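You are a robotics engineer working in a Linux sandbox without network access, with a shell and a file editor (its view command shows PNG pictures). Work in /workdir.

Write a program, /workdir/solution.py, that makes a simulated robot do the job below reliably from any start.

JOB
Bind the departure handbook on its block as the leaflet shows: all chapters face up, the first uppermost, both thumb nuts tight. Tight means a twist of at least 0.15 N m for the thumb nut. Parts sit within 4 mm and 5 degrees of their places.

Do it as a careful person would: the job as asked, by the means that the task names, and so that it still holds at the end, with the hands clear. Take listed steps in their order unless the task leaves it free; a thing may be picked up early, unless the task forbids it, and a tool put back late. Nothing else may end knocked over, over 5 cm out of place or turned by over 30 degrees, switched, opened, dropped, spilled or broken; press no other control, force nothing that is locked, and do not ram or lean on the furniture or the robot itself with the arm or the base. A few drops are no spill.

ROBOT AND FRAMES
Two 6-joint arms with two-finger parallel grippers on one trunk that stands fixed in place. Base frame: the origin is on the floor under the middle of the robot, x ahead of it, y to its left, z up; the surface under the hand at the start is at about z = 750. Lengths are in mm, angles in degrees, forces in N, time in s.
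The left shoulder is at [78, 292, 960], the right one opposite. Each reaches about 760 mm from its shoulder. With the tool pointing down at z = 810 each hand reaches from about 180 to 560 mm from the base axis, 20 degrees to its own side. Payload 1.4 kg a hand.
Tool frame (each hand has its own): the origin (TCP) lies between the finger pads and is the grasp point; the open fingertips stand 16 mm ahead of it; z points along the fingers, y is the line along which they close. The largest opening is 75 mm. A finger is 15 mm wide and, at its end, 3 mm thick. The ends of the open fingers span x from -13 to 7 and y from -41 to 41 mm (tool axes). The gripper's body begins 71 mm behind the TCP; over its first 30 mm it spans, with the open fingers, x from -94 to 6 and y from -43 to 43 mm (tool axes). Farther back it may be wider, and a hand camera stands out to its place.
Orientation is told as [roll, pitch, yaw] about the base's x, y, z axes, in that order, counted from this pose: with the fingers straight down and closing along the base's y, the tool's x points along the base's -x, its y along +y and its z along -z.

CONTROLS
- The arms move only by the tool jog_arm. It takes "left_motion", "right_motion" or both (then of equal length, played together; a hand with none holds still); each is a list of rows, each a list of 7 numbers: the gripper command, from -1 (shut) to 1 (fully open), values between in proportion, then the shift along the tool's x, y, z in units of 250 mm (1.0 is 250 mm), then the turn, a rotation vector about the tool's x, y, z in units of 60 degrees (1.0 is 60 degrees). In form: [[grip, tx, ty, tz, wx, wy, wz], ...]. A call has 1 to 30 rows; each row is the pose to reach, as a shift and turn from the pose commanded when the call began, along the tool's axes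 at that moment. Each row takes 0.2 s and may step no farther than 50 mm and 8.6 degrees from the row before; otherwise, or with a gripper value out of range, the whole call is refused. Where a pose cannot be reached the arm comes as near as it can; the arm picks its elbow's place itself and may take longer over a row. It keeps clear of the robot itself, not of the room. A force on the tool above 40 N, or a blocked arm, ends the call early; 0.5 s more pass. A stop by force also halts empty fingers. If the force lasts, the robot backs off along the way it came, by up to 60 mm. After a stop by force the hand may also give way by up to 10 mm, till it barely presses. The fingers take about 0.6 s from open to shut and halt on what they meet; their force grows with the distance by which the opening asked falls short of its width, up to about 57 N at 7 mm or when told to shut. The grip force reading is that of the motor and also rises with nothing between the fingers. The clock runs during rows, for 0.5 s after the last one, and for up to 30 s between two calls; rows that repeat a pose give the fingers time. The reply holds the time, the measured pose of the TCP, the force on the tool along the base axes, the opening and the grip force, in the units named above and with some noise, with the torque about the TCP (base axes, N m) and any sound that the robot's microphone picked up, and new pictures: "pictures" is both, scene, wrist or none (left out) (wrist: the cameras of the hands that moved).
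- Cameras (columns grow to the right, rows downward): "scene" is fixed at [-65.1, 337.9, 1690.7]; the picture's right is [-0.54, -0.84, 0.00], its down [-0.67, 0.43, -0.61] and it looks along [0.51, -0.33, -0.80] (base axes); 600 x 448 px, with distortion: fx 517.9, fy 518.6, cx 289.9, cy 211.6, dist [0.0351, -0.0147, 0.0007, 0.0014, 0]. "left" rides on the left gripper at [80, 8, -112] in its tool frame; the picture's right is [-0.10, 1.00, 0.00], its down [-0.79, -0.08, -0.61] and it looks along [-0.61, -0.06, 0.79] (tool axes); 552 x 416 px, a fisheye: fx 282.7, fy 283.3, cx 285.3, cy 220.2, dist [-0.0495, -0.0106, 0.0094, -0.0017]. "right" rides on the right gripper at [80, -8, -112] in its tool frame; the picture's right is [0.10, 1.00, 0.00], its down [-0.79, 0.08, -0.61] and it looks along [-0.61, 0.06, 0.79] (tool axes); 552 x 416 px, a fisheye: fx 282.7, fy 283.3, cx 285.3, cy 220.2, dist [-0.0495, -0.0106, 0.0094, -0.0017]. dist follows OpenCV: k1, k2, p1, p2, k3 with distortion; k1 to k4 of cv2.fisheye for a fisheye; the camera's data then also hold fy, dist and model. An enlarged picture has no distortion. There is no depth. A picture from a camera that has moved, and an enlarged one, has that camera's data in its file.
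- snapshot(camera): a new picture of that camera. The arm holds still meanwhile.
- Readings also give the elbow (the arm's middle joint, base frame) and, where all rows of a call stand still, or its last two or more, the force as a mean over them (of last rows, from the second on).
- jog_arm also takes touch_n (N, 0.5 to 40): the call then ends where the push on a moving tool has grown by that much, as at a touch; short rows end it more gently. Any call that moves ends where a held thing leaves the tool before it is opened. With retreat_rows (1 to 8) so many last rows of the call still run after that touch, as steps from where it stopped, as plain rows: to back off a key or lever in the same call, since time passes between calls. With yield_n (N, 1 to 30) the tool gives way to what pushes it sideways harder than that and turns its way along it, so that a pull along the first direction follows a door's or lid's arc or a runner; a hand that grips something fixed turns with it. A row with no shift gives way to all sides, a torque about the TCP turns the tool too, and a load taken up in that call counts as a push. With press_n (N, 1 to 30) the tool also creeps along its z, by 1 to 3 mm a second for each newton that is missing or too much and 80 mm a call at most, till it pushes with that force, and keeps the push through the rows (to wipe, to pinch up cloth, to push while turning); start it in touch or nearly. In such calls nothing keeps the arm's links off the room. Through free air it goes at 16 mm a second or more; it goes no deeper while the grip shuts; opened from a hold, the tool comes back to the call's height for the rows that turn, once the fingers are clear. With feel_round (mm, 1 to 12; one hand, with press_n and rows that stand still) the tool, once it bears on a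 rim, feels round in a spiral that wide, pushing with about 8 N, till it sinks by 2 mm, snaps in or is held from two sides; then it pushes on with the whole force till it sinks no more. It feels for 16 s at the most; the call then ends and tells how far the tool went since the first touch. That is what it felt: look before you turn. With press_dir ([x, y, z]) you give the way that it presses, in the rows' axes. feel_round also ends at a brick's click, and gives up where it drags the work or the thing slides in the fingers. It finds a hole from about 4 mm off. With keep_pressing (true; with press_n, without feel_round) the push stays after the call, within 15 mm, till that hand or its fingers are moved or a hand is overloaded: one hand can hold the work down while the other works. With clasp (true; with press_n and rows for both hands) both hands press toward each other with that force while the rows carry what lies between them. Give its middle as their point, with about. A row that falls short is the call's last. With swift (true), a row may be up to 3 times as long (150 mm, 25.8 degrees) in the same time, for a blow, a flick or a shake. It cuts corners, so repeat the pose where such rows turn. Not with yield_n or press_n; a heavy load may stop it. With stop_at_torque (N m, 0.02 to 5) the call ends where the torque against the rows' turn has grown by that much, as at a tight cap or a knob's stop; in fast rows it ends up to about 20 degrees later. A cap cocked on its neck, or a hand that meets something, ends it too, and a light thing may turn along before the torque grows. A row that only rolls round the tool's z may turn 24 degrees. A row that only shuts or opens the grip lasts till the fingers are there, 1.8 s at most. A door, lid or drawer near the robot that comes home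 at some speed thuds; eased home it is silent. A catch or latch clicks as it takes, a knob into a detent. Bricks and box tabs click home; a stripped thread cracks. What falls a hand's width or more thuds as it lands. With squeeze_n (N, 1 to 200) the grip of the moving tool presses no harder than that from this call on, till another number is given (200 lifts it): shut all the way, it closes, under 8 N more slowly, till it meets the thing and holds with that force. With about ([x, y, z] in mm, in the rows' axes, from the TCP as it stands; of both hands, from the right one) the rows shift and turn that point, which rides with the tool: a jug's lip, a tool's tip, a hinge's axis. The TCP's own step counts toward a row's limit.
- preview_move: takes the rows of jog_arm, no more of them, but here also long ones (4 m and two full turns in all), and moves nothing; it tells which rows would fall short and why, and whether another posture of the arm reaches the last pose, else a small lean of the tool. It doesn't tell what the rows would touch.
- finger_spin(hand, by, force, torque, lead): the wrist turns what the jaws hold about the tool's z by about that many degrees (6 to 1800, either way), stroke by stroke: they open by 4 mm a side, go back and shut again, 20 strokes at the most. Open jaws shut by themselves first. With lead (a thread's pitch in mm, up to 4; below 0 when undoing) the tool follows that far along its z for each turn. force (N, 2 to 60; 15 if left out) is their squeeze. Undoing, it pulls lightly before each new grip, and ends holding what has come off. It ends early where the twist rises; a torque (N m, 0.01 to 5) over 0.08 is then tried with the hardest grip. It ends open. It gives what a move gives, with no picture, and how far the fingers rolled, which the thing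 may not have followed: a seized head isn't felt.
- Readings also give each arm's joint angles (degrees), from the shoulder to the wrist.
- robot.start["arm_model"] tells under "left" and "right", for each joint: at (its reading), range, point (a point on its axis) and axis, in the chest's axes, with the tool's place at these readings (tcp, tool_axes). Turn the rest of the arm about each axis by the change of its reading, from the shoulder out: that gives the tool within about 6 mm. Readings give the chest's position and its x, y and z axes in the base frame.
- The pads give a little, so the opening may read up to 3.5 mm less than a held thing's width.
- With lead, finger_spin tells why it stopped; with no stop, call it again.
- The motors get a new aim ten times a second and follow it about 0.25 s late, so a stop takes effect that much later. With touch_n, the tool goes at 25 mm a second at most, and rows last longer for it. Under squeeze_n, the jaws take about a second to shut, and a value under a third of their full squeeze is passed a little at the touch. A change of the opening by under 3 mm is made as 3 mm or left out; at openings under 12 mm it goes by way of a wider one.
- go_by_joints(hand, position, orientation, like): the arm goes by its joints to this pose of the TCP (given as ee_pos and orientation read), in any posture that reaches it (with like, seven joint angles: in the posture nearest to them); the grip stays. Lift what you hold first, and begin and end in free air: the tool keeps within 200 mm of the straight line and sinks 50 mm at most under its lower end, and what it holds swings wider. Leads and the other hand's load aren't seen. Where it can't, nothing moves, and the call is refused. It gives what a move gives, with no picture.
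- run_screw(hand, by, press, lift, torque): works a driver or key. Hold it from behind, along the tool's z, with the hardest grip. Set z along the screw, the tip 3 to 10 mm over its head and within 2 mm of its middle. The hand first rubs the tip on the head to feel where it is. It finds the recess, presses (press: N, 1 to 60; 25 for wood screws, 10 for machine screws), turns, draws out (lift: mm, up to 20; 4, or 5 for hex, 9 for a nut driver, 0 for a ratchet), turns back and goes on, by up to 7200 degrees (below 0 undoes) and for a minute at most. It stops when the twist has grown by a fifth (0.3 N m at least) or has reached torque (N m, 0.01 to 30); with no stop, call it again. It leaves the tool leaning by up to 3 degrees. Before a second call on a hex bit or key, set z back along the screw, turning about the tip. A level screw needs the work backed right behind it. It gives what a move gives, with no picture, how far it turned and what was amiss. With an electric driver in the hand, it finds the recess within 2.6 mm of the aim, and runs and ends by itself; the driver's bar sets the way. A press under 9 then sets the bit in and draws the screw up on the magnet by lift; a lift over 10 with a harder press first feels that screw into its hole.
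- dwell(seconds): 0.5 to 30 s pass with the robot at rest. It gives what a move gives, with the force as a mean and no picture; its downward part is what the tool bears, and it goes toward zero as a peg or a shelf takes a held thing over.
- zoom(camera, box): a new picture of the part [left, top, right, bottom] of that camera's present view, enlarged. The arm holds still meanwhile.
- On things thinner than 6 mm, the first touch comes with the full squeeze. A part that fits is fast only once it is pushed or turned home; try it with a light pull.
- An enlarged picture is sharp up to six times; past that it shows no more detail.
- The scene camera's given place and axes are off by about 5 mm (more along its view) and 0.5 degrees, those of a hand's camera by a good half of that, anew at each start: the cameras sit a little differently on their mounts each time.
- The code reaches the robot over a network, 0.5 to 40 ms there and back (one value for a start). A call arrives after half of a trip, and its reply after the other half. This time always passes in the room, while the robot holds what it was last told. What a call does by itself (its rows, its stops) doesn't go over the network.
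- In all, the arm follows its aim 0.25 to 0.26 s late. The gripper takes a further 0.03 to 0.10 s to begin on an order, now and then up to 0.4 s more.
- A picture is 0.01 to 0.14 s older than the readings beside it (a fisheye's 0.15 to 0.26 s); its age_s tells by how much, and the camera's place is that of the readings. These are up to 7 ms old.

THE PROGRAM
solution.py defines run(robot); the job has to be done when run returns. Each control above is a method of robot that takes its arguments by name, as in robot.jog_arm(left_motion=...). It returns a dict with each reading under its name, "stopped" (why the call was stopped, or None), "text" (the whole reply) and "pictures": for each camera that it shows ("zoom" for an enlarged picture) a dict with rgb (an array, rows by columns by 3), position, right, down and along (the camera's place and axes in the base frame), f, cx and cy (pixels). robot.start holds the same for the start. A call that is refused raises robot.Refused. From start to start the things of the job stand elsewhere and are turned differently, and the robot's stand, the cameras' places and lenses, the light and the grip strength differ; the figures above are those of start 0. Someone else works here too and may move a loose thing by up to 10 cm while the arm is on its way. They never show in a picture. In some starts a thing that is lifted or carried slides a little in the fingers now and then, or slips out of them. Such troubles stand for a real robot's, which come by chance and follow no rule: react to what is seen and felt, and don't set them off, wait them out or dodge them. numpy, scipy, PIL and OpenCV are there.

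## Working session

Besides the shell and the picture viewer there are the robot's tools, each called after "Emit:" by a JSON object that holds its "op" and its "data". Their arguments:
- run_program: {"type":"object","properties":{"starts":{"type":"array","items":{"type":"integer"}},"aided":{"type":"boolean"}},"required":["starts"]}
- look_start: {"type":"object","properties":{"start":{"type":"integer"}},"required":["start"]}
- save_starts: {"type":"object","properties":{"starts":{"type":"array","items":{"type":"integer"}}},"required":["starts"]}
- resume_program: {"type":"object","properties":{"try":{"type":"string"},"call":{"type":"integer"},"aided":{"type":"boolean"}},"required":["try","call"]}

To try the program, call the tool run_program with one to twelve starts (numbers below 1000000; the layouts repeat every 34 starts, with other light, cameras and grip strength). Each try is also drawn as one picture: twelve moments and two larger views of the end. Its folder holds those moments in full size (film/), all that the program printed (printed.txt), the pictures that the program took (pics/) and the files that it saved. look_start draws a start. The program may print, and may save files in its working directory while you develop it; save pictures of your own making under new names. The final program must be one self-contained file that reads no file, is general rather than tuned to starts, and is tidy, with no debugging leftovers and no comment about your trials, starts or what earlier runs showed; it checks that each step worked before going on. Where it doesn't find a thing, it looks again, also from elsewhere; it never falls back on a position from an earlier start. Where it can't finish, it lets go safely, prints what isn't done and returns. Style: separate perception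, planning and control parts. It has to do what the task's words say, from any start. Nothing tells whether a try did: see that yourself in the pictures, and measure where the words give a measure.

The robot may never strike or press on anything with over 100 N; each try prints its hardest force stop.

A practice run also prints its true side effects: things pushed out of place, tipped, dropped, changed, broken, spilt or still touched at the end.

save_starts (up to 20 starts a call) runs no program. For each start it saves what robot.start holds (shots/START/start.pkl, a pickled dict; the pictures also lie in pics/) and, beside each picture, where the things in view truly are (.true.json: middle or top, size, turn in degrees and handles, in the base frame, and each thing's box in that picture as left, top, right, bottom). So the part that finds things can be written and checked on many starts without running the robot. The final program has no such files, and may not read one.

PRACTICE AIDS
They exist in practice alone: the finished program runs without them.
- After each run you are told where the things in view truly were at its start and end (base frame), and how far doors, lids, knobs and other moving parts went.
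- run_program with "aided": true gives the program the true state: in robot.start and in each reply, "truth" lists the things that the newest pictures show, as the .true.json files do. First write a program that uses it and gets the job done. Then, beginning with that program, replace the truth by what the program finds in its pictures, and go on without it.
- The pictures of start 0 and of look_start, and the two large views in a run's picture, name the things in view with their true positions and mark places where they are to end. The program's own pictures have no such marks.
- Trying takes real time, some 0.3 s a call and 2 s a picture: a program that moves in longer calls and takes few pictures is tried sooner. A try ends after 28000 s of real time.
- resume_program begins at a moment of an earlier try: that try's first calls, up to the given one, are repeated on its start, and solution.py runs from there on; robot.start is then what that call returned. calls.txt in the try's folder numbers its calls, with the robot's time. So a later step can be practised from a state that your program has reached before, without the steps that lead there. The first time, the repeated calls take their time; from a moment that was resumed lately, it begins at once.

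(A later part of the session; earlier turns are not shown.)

Emit:
{"op": "run_program", "data": {"starts": [160,135,201,188,170,171,172,173,177,178,180,181], "aided": true}}

```text
start 160: the program ran to its end; ended at 1226 s after 715 calls; force stops 0; side effects: none; picture: runs/049_start160/film.png
truly, at the start (base frame, mm): daily life chapter middle [471.0, -344.0, 835.0], turned 125.0 degrees; enrolment chapter middle [485.0, -225.0, 835.0], turned 114.0 degrees; insurance chapter middle [464.0, -403.0, 835.0], turned 100.0 degrees; bank chapter middle [478.0, -284.0, 835.0], turned 83.0 degrees; housing chapter middle [489.0, -195.0, 835.0], turned 66.0 degrees; flight chapter middle [467.0, -374.0, 835.0], turned 52.0 degrees; visa chapter middle [482.0, -254.0, 835.0], turned 41.0 degrees; front cover middle [474.0, -314.0, 830.0], turned 83.0 degrees; clamping strip middle [481.0, 319.0, 772.0], turned -87.0 degrees; thumb nut middle [438.0, 244.0, 757.0], turned 152.0 degrees; thumb nut middle [385.0, 366.0, 765.0], turned -124.0 degrees; back cover middle [458.0, 119.0, 835.0], turned -90.0 degrees; binding block middle [458.0, 120.0, 782.0], turned -90.0 degrees; chapter sorter middle [476.0, -300.0, 778.0], turned -97.0 degrees; fastener board middle [480.0, 344.0, 760.0], turned -87.0 degrees
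truly, at the end (base frame, mm): daily life chapter middle [456.0, 113.0, 815.0], turned -91.0 degrees; enrolment chapter middle [456.0, 114.0, 819.0], turned -91.0 degrees; insurance chapter middle [456.0, 114.0, 823.0], turned -91.0 degrees; bank chapter middle [456.0, 114.0, 827.0], turned -91.0 degrees; housing chapter middle [457.0, 114.0, 831.0], turned -91.0 degrees; flight chapter middle [457.0, 114.0, 835.0], turned -91.0 degrees; visa chapter middle [456.0, 114.0, 839.0], turned -91.0 degrees; front cover middle [456.0, 119.0, 842.0], turned -91.0 degrees; clamping strip middle [459.0, 181.0, 846.0], turned -90.0 degrees; thumb nut middle [498.0, 181.0, 855.0], turned 9.0 degrees; thumb nut middle [418.0, 181.0, 855.0], turned 164.0 degrees; back cover middle [458.0, 119.0, 835.0], turned -90.0 degrees; binding block middle [458.0, 120.0, 782.0], turned -90.0 degrees; chapter sorter middle [476.0, -300.0, 778.0], turned -97.0 degrees; fastener board middle [480.0, 344.0, 760.0], turned -87.0 degrees
The handbook is bound.

start 135: the program ran to its end; ended at 1541 s after 921 calls; force stops 0; side effects: none; picture: runs/049_start135/film.png
truly, at the start (base frame, mm): daily life chapter middle [529.0, -338.0, 835.0], turned 142.0 degrees; enrolment chapter middle [509.0, -220.0, 835.0], turned 131.0 degrees; insurance chapter middle [540.0, -397.0, 835.0], turned 116.0 degrees; bank chapter middle [519.0, -279.0, 835.0], turned 100.0 degrees; housing chapter middle [504.0, -190.0, 835.0], turned 83.0 degrees; flight chapter middle [535.0, -368.0, 835.0], turned 69.0 degrees; visa chapter middle [514.0, -249.0, 835.0], turned 58.0 degrees; front cover middle [524.0, -308.0, 830.0], turned 100.0 degrees; clamping strip middle [549.0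, 292.0, 772.0], turned -101.0 degrees; thumb nut middle [549.0, 332.0, 765.0], turned 7.0 degrees; thumb nut middle [623.0, 367.0, 762.0], turned -78.0 degrees; fastener board middle [554.0, 317.0, 760.0], turned -101.0 degrees; chapter sorter middle [522.0, -294.0, 778.0], turned -80.0 degrees; back cover middle [508.0, 119.0, 835.0], turned -90.0 degrees
truly, at the end (base frame, mm): daily life chapter middle [506.0, 113.0, 815.0], turned -91.0 degrees; enrolment chapter middle [506.0, 113.0, 819.0], turned -91.0 degrees; insurance chapter middle [506.0, 114.0, 823.0], turned -91.0 degrees; bank chapter middle [506.0, 113.0, 827.0], turned -91.0 degrees; housing chapter middle [506.0, 113.0, 831.0], turned -91.0 degrees; flight chapter middle [506.0, 113.0, 835.0], turned -91.0 degrees; visa chapter middle [506.0, 114.0, 839.0], turned -91.0 degrees; front cover middle [506.0, 119.0, 842.0], turned -91.0 degrees; clamping strip middle [508.0, 181.0, 846.0], turned -91.0 degrees; thumb nut middle [548.0, 180.0, 855.0], turned 154.0 degrees; thumb nut middle [468.0, 181.0, 855.0], turned -166.0 degrees; back cover middle [508.0, 119.0, 835.0], turned -90.0 degrees; binding block middle [508.0, 120.0, 782.0], turned -90.0 degrees; chapter sorter middle [522.0, -294.0, 778.0], turned -80.0 degrees; fastener board middle [554.0, 317.0, 760.0], turned -101.0 degrees
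Could not put on the clamping strip at try 1: the clamping strip is not seen in the hand
The handbook is bound.

start 201: the program ran to its end; ended at 1413 s after 834 calls; force stops 0; side effects: none; picture: runs/049_start201/film.png
truly, at the start (base frame, mm): daily life chapter middle [519.0, -244.0, 835.0], turned 131.0 degrees; enrolment chapter middle [520.0, -124.0, 835.0], turned 120.0 degrees; insurance chapter middle [518.0, -304.0, 835.0], turned 106.0 degrees; bank chapter middle [519.0, -184.0, 835.0], turned 90.0 degrees; housing chapter middle [520.0, -94.0, 835.0], turned 73.0 degrees; flight chapter middle [519.0, -274.0, 835.0], turned 59.0 degrees; visa chapter middle [520.0, -154.0, 835.0], turned 48.0 degrees; front cover middle [519.0, -214.0, 830.0], turned 90.0 degrees; clamping strip middle [502.0, 431.0, 772.0], turned -73.0 degrees; thumb nut middle [471.0, 342.0, 757.0], turned -113.0 degrees; thumb nut middle [424.0, 342.0, 757.0], turned 12.0 degrees; back cover middle [508.0, 219.0, 835.0], turned -90.0 degrees; binding block middle [508.0, 220.0, 782.0], turned -90.0 degrees; chapter sorter middle [519.0, -200.0, 778.0], turned -90.0 degrees
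truly, at the end (base frame, mm): daily life chapter middle [506.0, 214.0, 815.0], turned -91.0 degrees; enrolment chapter middle [506.0, 214.0, 819.0], turned -91.0 degrees; insurance chapter middle [506.0, 214.0, 823.0], turned -91.0 degrees; bank chapter middle [506.0, 214.0, 827.0], turned -91.0 degrees; housing chapter middle [506.0, 214.0, 831.0], turned -91.0 degrees; flight chapter middle [506.0, 214.0, 835.0], turned -91.0 degrees; visa chapter middle [506.0, 213.0, 839.0], turned -91.0 degrees; front cover middle [506.0, 219.0, 842.0], turned -91.0 degrees; clamping strip middle [509.0, 281.0, 846.0], turned -91.0 degrees; thumb nut middle [468.0, 281.0, 855.0], turned 130.0 degrees; thumb nut middle [548.0, 280.0, 855.0], turned -122.0 degrees; back cover middle [508.0, 219.0, 835.0], turned -90.0 degrees; binding block middle [508.0, 220.0, 782.0], turned -90.0 degrees; chapter sorter middle [519.0, -200.0, 778.0], turned -90.0 degrees; fastener board middle [495.0, 455.0, 760.0], turned -73.0 degrees
Could not put on the clamping strip at try 1: the clamping strip is not seen in the hand
The handbook is bound.

start 188: the program ran to its end; ended at 1490 s after 887 calls; force stops 0; side effects: none; picture: runs/049_start188/film.png
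truly, at the start (base frame, mm): daily life chapter middle [490.0, -295.0, 835.0], turned 120.0 degrees; enrolment chapter middle [514.0, -177.0, 835.0], turned 109.0 degrees; insurance chapter middle [478.0, -353.0, 835.0], turned 95.0 degrees; bank chapter middle [502.0, -236.0, 835.0], turned 79.0 degrees; housing chapter middle [520.0, -148.0, 835.0], turned 62.0 degrees; flight chapter middle [484.0, -324.0, 835.0], turned 48.0 degrees; visa chapter middle [508.0, -206.0, 835.0], turned 37.0 degrees; front cover middle [496.0, -265.0, 830.0], turned 79.0 degrees; clamping strip middle [572.0, 355.0, 772.0], turned -62.0 degrees; thumb nut middle [453.0, 351.0, 762.0], turned -50.0 degrees; thumb nut middle [605.0, 416.0, 765.0], turned 24.0 degrees; back cover middle [508.0, 169.0, 835.0], turned -90.0 degrees; binding block middle [508.0, 170.0, 782.0], turned -90.0 degrees; chapter sorter middle [499.0, -251.0, 778.0], turned -101.0 degrees; fastener board middle [560.0, 378.0, 760.0], turned -62.0 degrees
truly, at the end (base frame, mm): daily life chapter middle [507.0, 165.0, 815.0], turned -91.0 degrees; enrolment chapter middle [507.0, 165.0, 819.0], turned -91.0 degrees; insurance chapter middle [507.0, 165.0, 823.0], turned -90.0 degrees; bank chapter middle [507.0, 165.0, 827.0], turned -90.0 degrees; housing chapter middle [507.0, 165.0, 831.0], turned -90.0 degrees; flight chapter middle [507.0, 165.0, 835.0], turned -91.0 degrees; visa chapter middle [507.0, 165.0, 839.0], turned -91.0 degrees; front cover middle [508.0, 170.0, 842.0], turned -90.0 degrees; clamping strip middle [509.0, 232.0, 846.0], turned -89.0 degrees; thumb nut middle [468.0, 232.0, 855.0], turned -146.0 degrees; thumb nut middle [548.0, 232.0, 855.0], turned -128.0 degrees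; back cover middle [509.0, 170.0, 835.0], turned -90.0 degrees; binding block middle [509.0, 171.0, 782.0], turned -89.0 degrees; chapter sorter middle [499.0, -251.0, 778.0], turned -101.0 degrees; fastener board middle [561.0, 378.0, 760.0], turned -62.0 degrees
Could not put on the bank chapter at try 1: the right arm was stopped: stopped in row 6 (right hand): the held thing left the tool; the commanded pose is now the measured one
Could not put on the clamping strip at try 1: the clamping strip is not seen in the hand
The handbook is bound.

start 170: the program ran to its end; ended at 1250 s after 729 calls; force stops 0; side effects: none; picture: runs/049_start170/film.png
truly, at the start (base frame, mm): daily life chapter middle [493.0, -190.0, 835.0], turned 140.0 degrees; enrolment chapter middle [475.0, -71.0, 835.0], turned 129.0 degrees; insurance chapter middle [502.0, -249.0, 835.0], turned 115.0 degrees; bank chapter middle [484.0, -131.0, 835.0], turned 99.0 degrees; housing chapter middle [470.0, -42.0, 835.0], turned 82.0 degrees; flight chapter middle [498.0, -220.0, 835.0], turned 68.0 degrees; visa chapter middle [480.0, -101.0, 835.0], turned 57.0 degrees; front cover middle [489.0, -160.0, 830.0], turned 99.0 degrees; clamping strip middle [477.0, 410.0, 772.0], turned -86.0 degrees; thumb nut middle [512.0, 486.0, 765.0], turned -105.0 degrees; thumb nut middle [564.0, 477.0, 765.0], turned -174.0 degrees; fastener board middle [476.0, 435.0, 760.0], turned -86.0 degrees; back cover middle [458.0, 269.0, 835.0], turned -90.0 degrees; binding block middle [458.0, 270.0, 782.0], turned -90.0 degrees; chapter sorter middle [486.0, -146.0, 778.0], turned -81.0 degrees
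truly, at the end (base frame, mm): daily life chapter middle [456.0, 264.0, 815.0], turned -91.0 degrees; enrolment chapter middle [456.0, 264.0, 819.0], turned -91.0 degrees; insurance chapter middle [457.0, 264.0, 823.0], turned -91.0 degrees; bank chapter middle [457.0, 264.0, 827.0], turned -91.0 degrees; housing chapter middle [456.0, 264.0, 831.0], turned -91.0 degrees; flight chapter middle [457.0, 264.0, 835.0], turned -91.0 degrees; visa chapter middle [456.0, 263.0, 839.0], turned -91.0 degrees; front cover middle [456.0, 269.0, 842.0], turned -92.0 degrees; clamping strip middle [459.0, 331.0, 846.0], turned -91.0 degrees; thumb nut middle [419.0, 331.0, 855.0], turned -179.0 degrees; thumb nut middle [499.0, 331.0, 855.0], turned 19.0 degrees; back cover middle [458.0, 269.0, 835.0], turned -91.0 degrees; binding block middle [458.0, 270.0, 782.0], turned -90.0 degrees; fastener board middle [476.0, 435.0, 760.0], turned -86.0 degrees; chapter sorter middle [486.0, -146.0, 778.0], turned -81.0 degrees
The handbook is bound.

start 171: the program ran to its end; ended at 1267 s after 741 calls; force stops 0; side effects: none; picture: runs/049_start171/film.png
truly, at the start (base frame, mm): daily life chapter middle [439.0, -242.0, 835.0], turned 122.0 degrees; enrolment chapter middle [460.0, -123.0, 835.0], turned 111.0 degrees; insurance chapter middle [429.0, -301.0, 835.0], turned 97.0 degrees; bank chapter middle [449.0, -183.0, 835.0], turned 80.0 degrees; housing chapter middle [465.0, -94.0, 835.0], turned 64.0 degrees; flight chapter middle [434.0, -271.0, 835.0], turned 49.0 degrees; visa chapter middle [454.0, -153.0, 835.0], turned 38.0 degrees; front cover middle [444.0, -212.0, 830.0], turned 80.0 degrees; clamping strip middle [460.0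, 369.0, 772.0], turned -99.0 degrees; thumb nut middle [531.0, 429.0, 765.0], turned 46.0 degrees; thumb nut middle [563.0, 478.0, 757.0], turned -178.0 degrees; back cover middle [458.0, 219.0, 835.0], turned -90.0 degrees; binding block middle [458.0, 220.0, 782.0], turned -90.0 degrees; fastener board middle [463.0, 394.0, 760.0], turned -99.0 degrees; chapter sorter middle [447.0, -198.0, 778.0], turned -100.0 degrees
truly, at the end (base frame, mm): daily life chapter middle [455.0, 213.0, 815.0], turned -91.0 degrees; enrolment chapter middle [455.0, 213.0, 819.0], turned -91.0 degrees; insurance chapter middle [455.0, 213.0, 823.0], turned -91.0 degrees; bank chapter middle [456.0, 213.0, 827.0], turned -90.0 degrees; housing chapter middle [455.0, 213.0, 831.0], turned -91.0 degrees; flight chapter middle [455.0, 212.0, 835.0], turned -91.0 degrees; visa chapter middle [455.0, 213.0, 839.0], turned -91.0 degrees; front cover middle [455.0, 218.0, 842.0], turned -91.0 degrees; clamping strip middle [458.0, 280.0, 846.0], turned -91.0 degrees; thumb nut middle [497.0, 280.0, 855.0], turned -70.0 degrees; thumb nut middle [417.0, 280.0, 855.0], turned 47.0 degrees; back cover middle [457.0, 218.0, 835.0], turned -90.0 degrees; binding block middle [458.0, 220.0, 782.0], turned -90.0 degrees; chapter sorter middle [447.0, -198.0, 778.0], turned -100.0 degrees; fastener board middle [463.0, 394.0, 760.0], turned -99.0 degrees
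The handbook is bound.

start 172: the program ran to its end; ended at 971 s after 704 calls; force stops 0; side effects: none; picture: runs/049_start172/film.png
truly, at the start (base frame, mm): daily life chapter middle [374.0, -243.0, 835.0], turned 132.0 degrees; enrolment chapter middle [374.0, -123.0, 835.0], turned 121.0 degrees; insurance chapter middle [374.0, -303.0, 835.0], turned 106.0 degrees; bank chapter middle [374.0, -183.0, 835.0], turned 90.0 degrees; housing chapter middle [374.0, -93.0, 835.0], turned 73.0 degrees; flight chapter middle [374.0, -273.0, 835.0], turned 59.0 degrees; visa chapter middle [374.0, -153.0, 835.0], turned 48.0 degrees; front cover middle [374.0, -213.0, 830.0], turned 90.0 degrees; clamping strip middle [444.0, 408.0, 772.0], turned -100.0 degrees; thumb nut middle [308.0, 403.0, 757.0], turned -158.0 degrees; thumb nut middle [442.0, 341.0, 757.0], turned -45.0 degrees; back cover middle [408.0, 219.0, 835.0], turned -90.0 degrees; binding block middle [408.0, 220.0, 782.0], turned -90.0 degrees; chapter sorter middle [374.0, -198.0, 778.0], turned -90.0 degrees; fastener board middle [448.0, 433.0, 760.0], turned -100.0 degrees
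truly, at the end (base frame, mm): daily life chapter middle [406.0, 213.0, 815.0], turned -91.0 degrees; enrolment chapter middle [406.0, 214.0, 819.0], turned -91.0 degrees; insurance chapter middle [407.0, 214.0, 823.0], turned -91.0 degrees; bank chapter middle [406.0, 214.0, 827.0], turned -91.0 degrees; housing chapter middle [406.0, 213.0, 831.0], turned -91.0 degrees; flight chapter middle [406.0, 214.0, 835.0], turned -91.0 degrees; visa chapter middle [406.0, 214.0, 839.0], turned -91.0 degrees; front cover middle [406.0, 219.0, 843.0], turned -91.0 degrees; clamping strip middle [401.0, 222.0, 846.0], turned -88.0 degrees; thumb nut middle [308.0, 403.0, 757.0], turned -158.0 degrees; thumb nut middle [442.0, 341.0, 757.0], turned -45.0 degrees; back cover middle [408.0, 219.0, 835.0], turned -90.0 degrees; binding block middle [408.0, 220.0, 782.0], turned -90.0 degrees; chapter sorter middle [374.0, -198.0, 778.0], turned -90.0 degrees; fastener board middle [448.0, 433.0, 760.0], turned -100.0 degrees
Could not put on the insurance chapter at try 1: the right arm was stopped: stopped in row 6 (right hand): the held thing left the tool; the commanded pose is now the measured one
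Could not put on the clamping strip at try 1: it does not go onto the post
Could not put on the clamping strip at try 2: the clamping strip is not seen in the hand
Could not put on the clamping strip at try 3: it does not go onto the post
Could not put on the clamping strip at try 4: the posts are not seen
Could not put on the clamping strip at try 5: the posts are not seen
Not done: put on the clamping strip; screw on the near thumb nut; screw on the far thumb nut; tighten the thumb nuts

start 173: the program ran to its end; ended at 1219 s after 713 calls; force stops 0; side effects: none; picture: runs/049_start173/film.png
truly, at the start (base frame, mm): daily life chapter middle [397.0, -349.0, 835.0], turned 122.0 degrees; enrolment chapter middle [418.0, -230.0, 835.0], turned 111.0 degrees; insurance chapter middle [386.0, -408.0, 835.0], turned 97.0 degrees; bank chapter middle [407.0, -290.0, 835.0], turned 80.0 degrees; housing chapter middle [423.0, -201.0, 835.0], turned 63.0 degrees; flight chapter middle [392.0, -378.0, 835.0], turned 49.0 degrees; visa chapter middle [412.0, -260.0, 835.0], turned 38.0 degrees; front cover middle [402.0, -319.0, 830.0], turned 80.0 degrees; clamping strip middle [429.0, 274.0, 772.0], turned -95.0 degrees; thumb nut middle [352.0, 379.0, 757.0], turned -149.0 degrees; thumb nut middle [497.0, 376.0, 757.0], turned -158.0 degrees; back cover middle [408.0, 119.0, 835.0], turned -90.0 degrees; binding block middle [408.0, 120.0, 782.0], turned -90.0 degrees; chapter sorter middle [405.0, -305.0, 778.0], turned -100.0 degrees; fastener board middle [431.0, 299.0, 760.0], turned -95.0 degrees
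truly, at the end (base frame, mm): daily life chapter middle [407.0, 114.0, 815.0], turned -91.0 degrees; enrolment chapter middle [407.0, 114.0, 819.0], turned -91.0 degrees; insurance chapter middle [407.0, 114.0, 823.0], turned -91.0 degrees; bank chapter middle [407.0, 114.0, 827.0], turned -91.0 degrees; housing chapter middle [407.0, 114.0, 831.0], turned -91.0 degrees; flight chapter middle [407.0, 114.0, 835.0], turned -91.0 degrees; visa chapter middle [407.0, 114.0, 839.0], turned -91.0 degrees; front cover middle [407.0, 119.0, 842.0], turned -92.0 degrees; clamping strip middle [409.0, 181.0, 846.0], turned -91.0 degrees; thumb nut middle [449.0, 181.0, 855.0], turned 63.0 degrees; thumb nut middle [369.0, 181.0, 855.0], turned 107.0 degrees; back cover middle [408.0, 119.0, 835.0], turned -91.0 degrees; binding block middle [408.0, 120.0, 782.0], turned -90.0 degrees; chapter sorter middle [405.0, -305.0, 778.0], turned -100.0 degrees; fastener board middle [431.0, 299.0, 760.0], turned -95.0 degrees
The handbook is bound.

start 177: the program ran to its end; ended at 1237 s after 723 calls; force stops 0; side effects: none; picture: runs/049_start177/film.png
truly, at the start (base frame, mm): daily life chapter middle [392.0, -295.0, 835.0], turned 130.0 degrees; enrolment chapter middle [396.0, -175.0, 835.0], turned 119.0 degrees; insurance chapter middle [391.0, -355.0, 835.0], turned 105.0 degrees; bank chapter middle [394.0, -235.0, 835.0], turned 88.0 degrees; housing chapter middle [396.0, -145.0, 835.0], turned 72.0 degrees; flight chapter middle [392.0, -325.0, 835.0], turned 58.0 degrees; visa chapter middle [395.0, -205.0, 835.0], turned 47.0 degrees; front cover middle [393.0, -265.0, 830.0], turned 88.0 degrees; clamping strip middle [441.0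, 316.0, 772.0], turned -100.0 degrees; thumb nut middle [371.0, 430.0, 757.0], turned 98.0 degrees; thumb nut middle [461.0, 428.0, 757.0], turned -19.0 degrees; back cover middle [408.0, 169.0, 835.0], turned -90.0 degrees; binding block middle [408.0, 170.0, 782.0], turned -90.0 degrees; chapter sorter middle [394.0, -251.0, 778.0], turned -92.0 degrees; fastener board middle [446.0, 341.0, 760.0], turned -100.0 degrees
truly, at the end (base frame, mm): daily life chapter middle [407.0, 164.0, 815.0], turned -91.0 degrees; enrolment chapter middle [407.0, 164.0, 819.0], turned -91.0 degrees; insurance chapter middle [407.0, 164.0, 823.0], turned -91.0 degrees; bank chapter middle [406.0, 164.0, 827.0], turned -91.0 degrees; housing chapter middle [407.0, 164.0, 831.0], turned -91.0 degrees; flight chapter middle [406.0, 164.0, 835.0], turned -91.0 degrees; visa chapter middle [406.0, 164.0, 839.0], turned -91.0 degrees; front cover middle [406.0, 169.0, 842.0], turned -91.0 degrees; clamping strip middle [409.0, 231.0, 846.0], turned -91.0 degrees; thumb nut middle [449.0, 231.0, 855.0], turned -36.0 degrees; thumb nut middle [369.0, 231.0, 855.0], turned -87.0 degrees; back cover middle [408.0, 169.0, 835.0], turned -90.0 degrees; binding block middle [408.0, 170.0, 782.0], turned -90.0 degrees; chapter sorter middle [394.0, -251.0, 778.0], turned -92.0 degrees; fastener board middle [446.0, 341.0, 760.0], turned -100.0 degrees
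The handbook is bound.

start 178: the program ran to its end; ended at 1220 s after 722 calls; force stops 0; side effects: none; picture: runs/049_start178/film.png
truly, at the start (base frame, mm): daily life chapter middle [442.0, -396.0, 835.0], turned 124.0 degrees; enrolment chapter middle [458.0, -277.0, 835.0], turned 113.0 degrees; insurance chapter middle [434.0, -455.0, 835.0], turned 99.0 degrees; bank chapter middle [450.0, -336.0, 835.0], turned 82.0 degrees; housing chapter middle [462.0, -247.0, 835.0], turned 66.0 degrees; flight chapter middle [438.0, -425.0, 835.0], turned 51.0 degrees; visa chapter middle [454.0, -306.0, 835.0], turned 40.0 degrees; front cover middle [446.0, -366.0, 830.0], turned 82.0 degrees; clamping strip middle [442.0, 200.0, 772.0], turned -91.0 degrees; thumb nut middle [508.0, 329.0, 757.0], turned 68.0 degrees; thumb nut middle [398.0, 266.0, 765.0], turned 72.0 degrees; fastener board middle [443.0, 225.0, 760.0], turned -91.0 degrees; back cover middle [458.0, 69.0, 835.0], turned -90.0 degrees; binding block middle [458.0, 70.0, 782.0], turned -90.0 degrees; chapter sorter middle [448.0, -351.0, 778.0], turned -98.0 degrees
truly, at the end (base frame, mm): daily life chapter middle [457.0, 64.0, 815.0], turned -91.0 degrees; enrolment chapter middle [457.0, 64.0, 819.0], turned -91.0 degrees; insurance chapter middle [457.0, 64.0, 823.0], turned -91.0 degrees; bank chapter middle [457.0, 64.0, 827.0], turned -91.0 degrees; housing chapter middle [457.0, 64.0, 831.0], turned -91.0 degrees; flight chapter middle [456.0, 64.0, 835.0], turned -91.0 degrees; visa chapter middle [456.0, 64.0, 839.0], turned -91.0 degrees; front cover middle [456.0, 69.0, 842.0], turned -91.0 degrees; clamping strip middle [459.0, 132.0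, 846.0], turned -90.0 degrees; thumb nut middle [499.0, 131.0, 855.0], turned -51.0 degrees; thumb nut middle [419.0, 131.0, 855.0], turned -10.0 degrees; back cover middle [458.0, 69.0, 835.0], turned -90.0 degrees; chapter sorter middle [448.0, -351.0, 778.0], turned -98.0 degrees; binding block middle [458.0, 70.0, 782.0], turned -90.0 degrees; fastener board middle [443.0, 225.0, 760.0], turned -91.0 degrees
The handbook is bound.

start 180: the program ran to its end; ended at 1317 s after 788 calls; force stops 0; side effects: none; picture: runs/049_start180/film.png
truly, at the start (base frame, mm): daily life chapter middle [445.0, -386.0, 835.0], turned 122.0 degrees; enrolment chapter middle [465.0, -268.0, 835.0], turned 111.0 degrees; insurance chapter middle [435.0, -445.0, 835.0], turned 97.0 degrees; bank chapter middle [455.0, -327.0, 835.0], turned 80.0 degrees; housing chapter middle [470.0, -238.0, 835.0], turned 64.0 degrees; flight chapter middle [440.0, -416.0, 835.0], turned 50.0 degrees; visa chapter middle [460.0, -297.0, 835.0], turned 39.0 degrees; front cover middle [450.0, -356.0, 830.0], turned 80.0 degrees; clamping strip middle [460.0, 245.0, 772.0], turned -96.0 degrees; thumb nut middle [546.0, 297.0, 765.0], turned 21.0 degrees; thumb nut middle [403.0, 330.0, 765.0], turned -24.0 degrees; back cover middle [458.0, 69.0, 835.0], turned -90.0 degrees; binding block middle [458.0, 70.0, 782.0], turned -90.0 degrees; chapter sorter middle [452.0, -342.0, 778.0], turned -100.0 degrees; fastener board middle [463.0, 269.0, 760.0], turned -96.0 degrees
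truly, at the end (base frame, mm): daily life chapter middle [456.0, 63.0, 815.0], turned -91.0 degrees; enrolment chapter middle [456.0, 63.0, 819.0], turned -91.0 degrees; insurance chapter middle [456.0, 63.0, 823.0], turned -91.0 degrees; bank chapter middle [456.0, 64.0, 827.0], turned -91.0 degrees; housing chapter middle [456.0, 64.0, 831.0], turned -91.0 degrees; flight chapter middle [457.0, 64.0, 835.0], turned -91.0 degrees; visa chapter middle [456.0, 64.0, 839.0], turned -91.0 degrees; front cover middle [456.0, 69.0, 842.0], turned -91.0 degrees; clamping strip middle [459.0, 131.0, 846.0], turned -90.0 degrees; thumb nut middle [498.0, 131.0, 855.0], turned -125.0 degrees; thumb nut middle [418.0, 131.0, 855.0], turned -108.0 degrees; back cover middle [458.0, 69.0, 835.0], turned -90.0 degrees; binding block middle [458.0, 70.0, 782.0], turned -90.0 degrees; chapter sorter middle [452.0, -342.0, 778.0], turned -100.0 degrees; fastener board middle [463.0, 269.0, 760.0], turned -96.0 degrees
The handbook is bound.

start 181: the program ran to its end; ended at 1328 s after 766 calls; force stops 0; side effects: none; picture: runs/049_start181/film.png
truly, at the start (base frame, mm): daily life chapter middle [474.0, -395.0, 835.0], turned 136.0 degrees; enrolment chapter middle [465.0, -276.0, 835.0], turned 125.0 degrees; insurance chapter middle [479.0, -455.0, 835.0], turned 111.0 degrees; bank chapter middle [469.0, -336.0, 835.0], turned 95.0 degrees; housing chapter middle [462.0, -246.0, 835.0], turned 78.0 degrees; flight chapter middle [477.0, -425.0, 835.0], turned 64.0 degrees; visa chapter middle [467.0, -306.0, 835.0], turned 53.0 degrees; front cover middle [472.0, -365.0, 830.0], turned 95.0 degrees; clamping strip middle [460.0,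 238.0, 772.0], turned -86.0 degrees; thumb nut middle [438.0, 323.0, 762.0], turned -109.0 degrees; thumb nut middle [508.0, 201.0, 762.0], turned -28.0 degrees; fastener board middle [458.0, 263.0, 760.0], turned -86.0 degrees; back cover middle [458.0, 69.0, 835.0], turned -90.0 degrees; binding block middle [458.0, 70.0, 782.0], turned -90.0 degrees; chapter sorter middle [471.0, -351.0, 778.0], turned -85.0 degrees
truly, at the end (base frame, mm): daily life chapter middle [457.0, 64.0, 815.0], turned -90.0 degrees; enrolment chapter middle [457.0, 64.0, 819.0], turned -90.0 degrees; insurance chapter middle [457.0, 64.0, 823.0], turned -90.0 degrees; bank chapter middle [457.0, 64.0, 827.0], turned -90.0 degrees; housing chapter middle [457.0, 64.0, 831.0], turned -90.0 degrees; flight chapter middle [457.0, 64.0, 835.0], turned -90.0 degrees; visa chapter middle [457.0, 64.0, 839.0], turned -90.0 degrees; front cover middle [458.0, 68.0, 842.0], turned -90.0 degrees; clamping strip middle [458.0, 131.0, 846.0], turned -89.0 degrees; thumb nut middle [418.0, 131.0, 855.0], turned 123.0 degrees; thumb nut middle [498.0, 131.0, 855.0], turned -163.0 degrees; back cover middle [458.0, 69.0, 835.0], turned -90.0 degrees; binding block middle [458.0, 70.0, 782.0], turned -89.0 degrees; chapter sorter middle [471.0, -351.0, 778.0], turned -85.0 degrees; fastener board middle [458.0, 263.0, 760.0], turned -86.0 degrees
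The handbook is bound.
```

```bash
cd /workdir && ls && ls runs | tail -30 && wc -l src/*.py
```

```text
__pycache__
build.sh
dev
out
pics
runs
shots
solution.py
src
src_038
src_039
src_040
src_045
src_046
src_049
src_ctx3
src_ctx4
src_ctx5
src_ctx6
start0
046_start157
046_start72
046_start73
046_start84
046_start98
047_start0
048_start140
048_start141
048_start142
048_start145
048_start150
048_start154
048_start155
048_start160
048_start162
048_start167
048_start168
048_start169
049_start135
049_start160
049_start170
049_start171
049_start172
049_start173
049_start177
049_start178
049_start180
049_start181
049_start188
049_start201
  153 src/00_geometry.py
  271 src/10_vision.py
  320 src/12_things.py
  150 src/14_fasteners.py
   98 src/20_planning.py
  168 src/22_planning.py
  258 src/30_control.py
  255 src/34_stack.py
  373 src/38_clamp.py
   56 src/40_job.py
 2102 total
```

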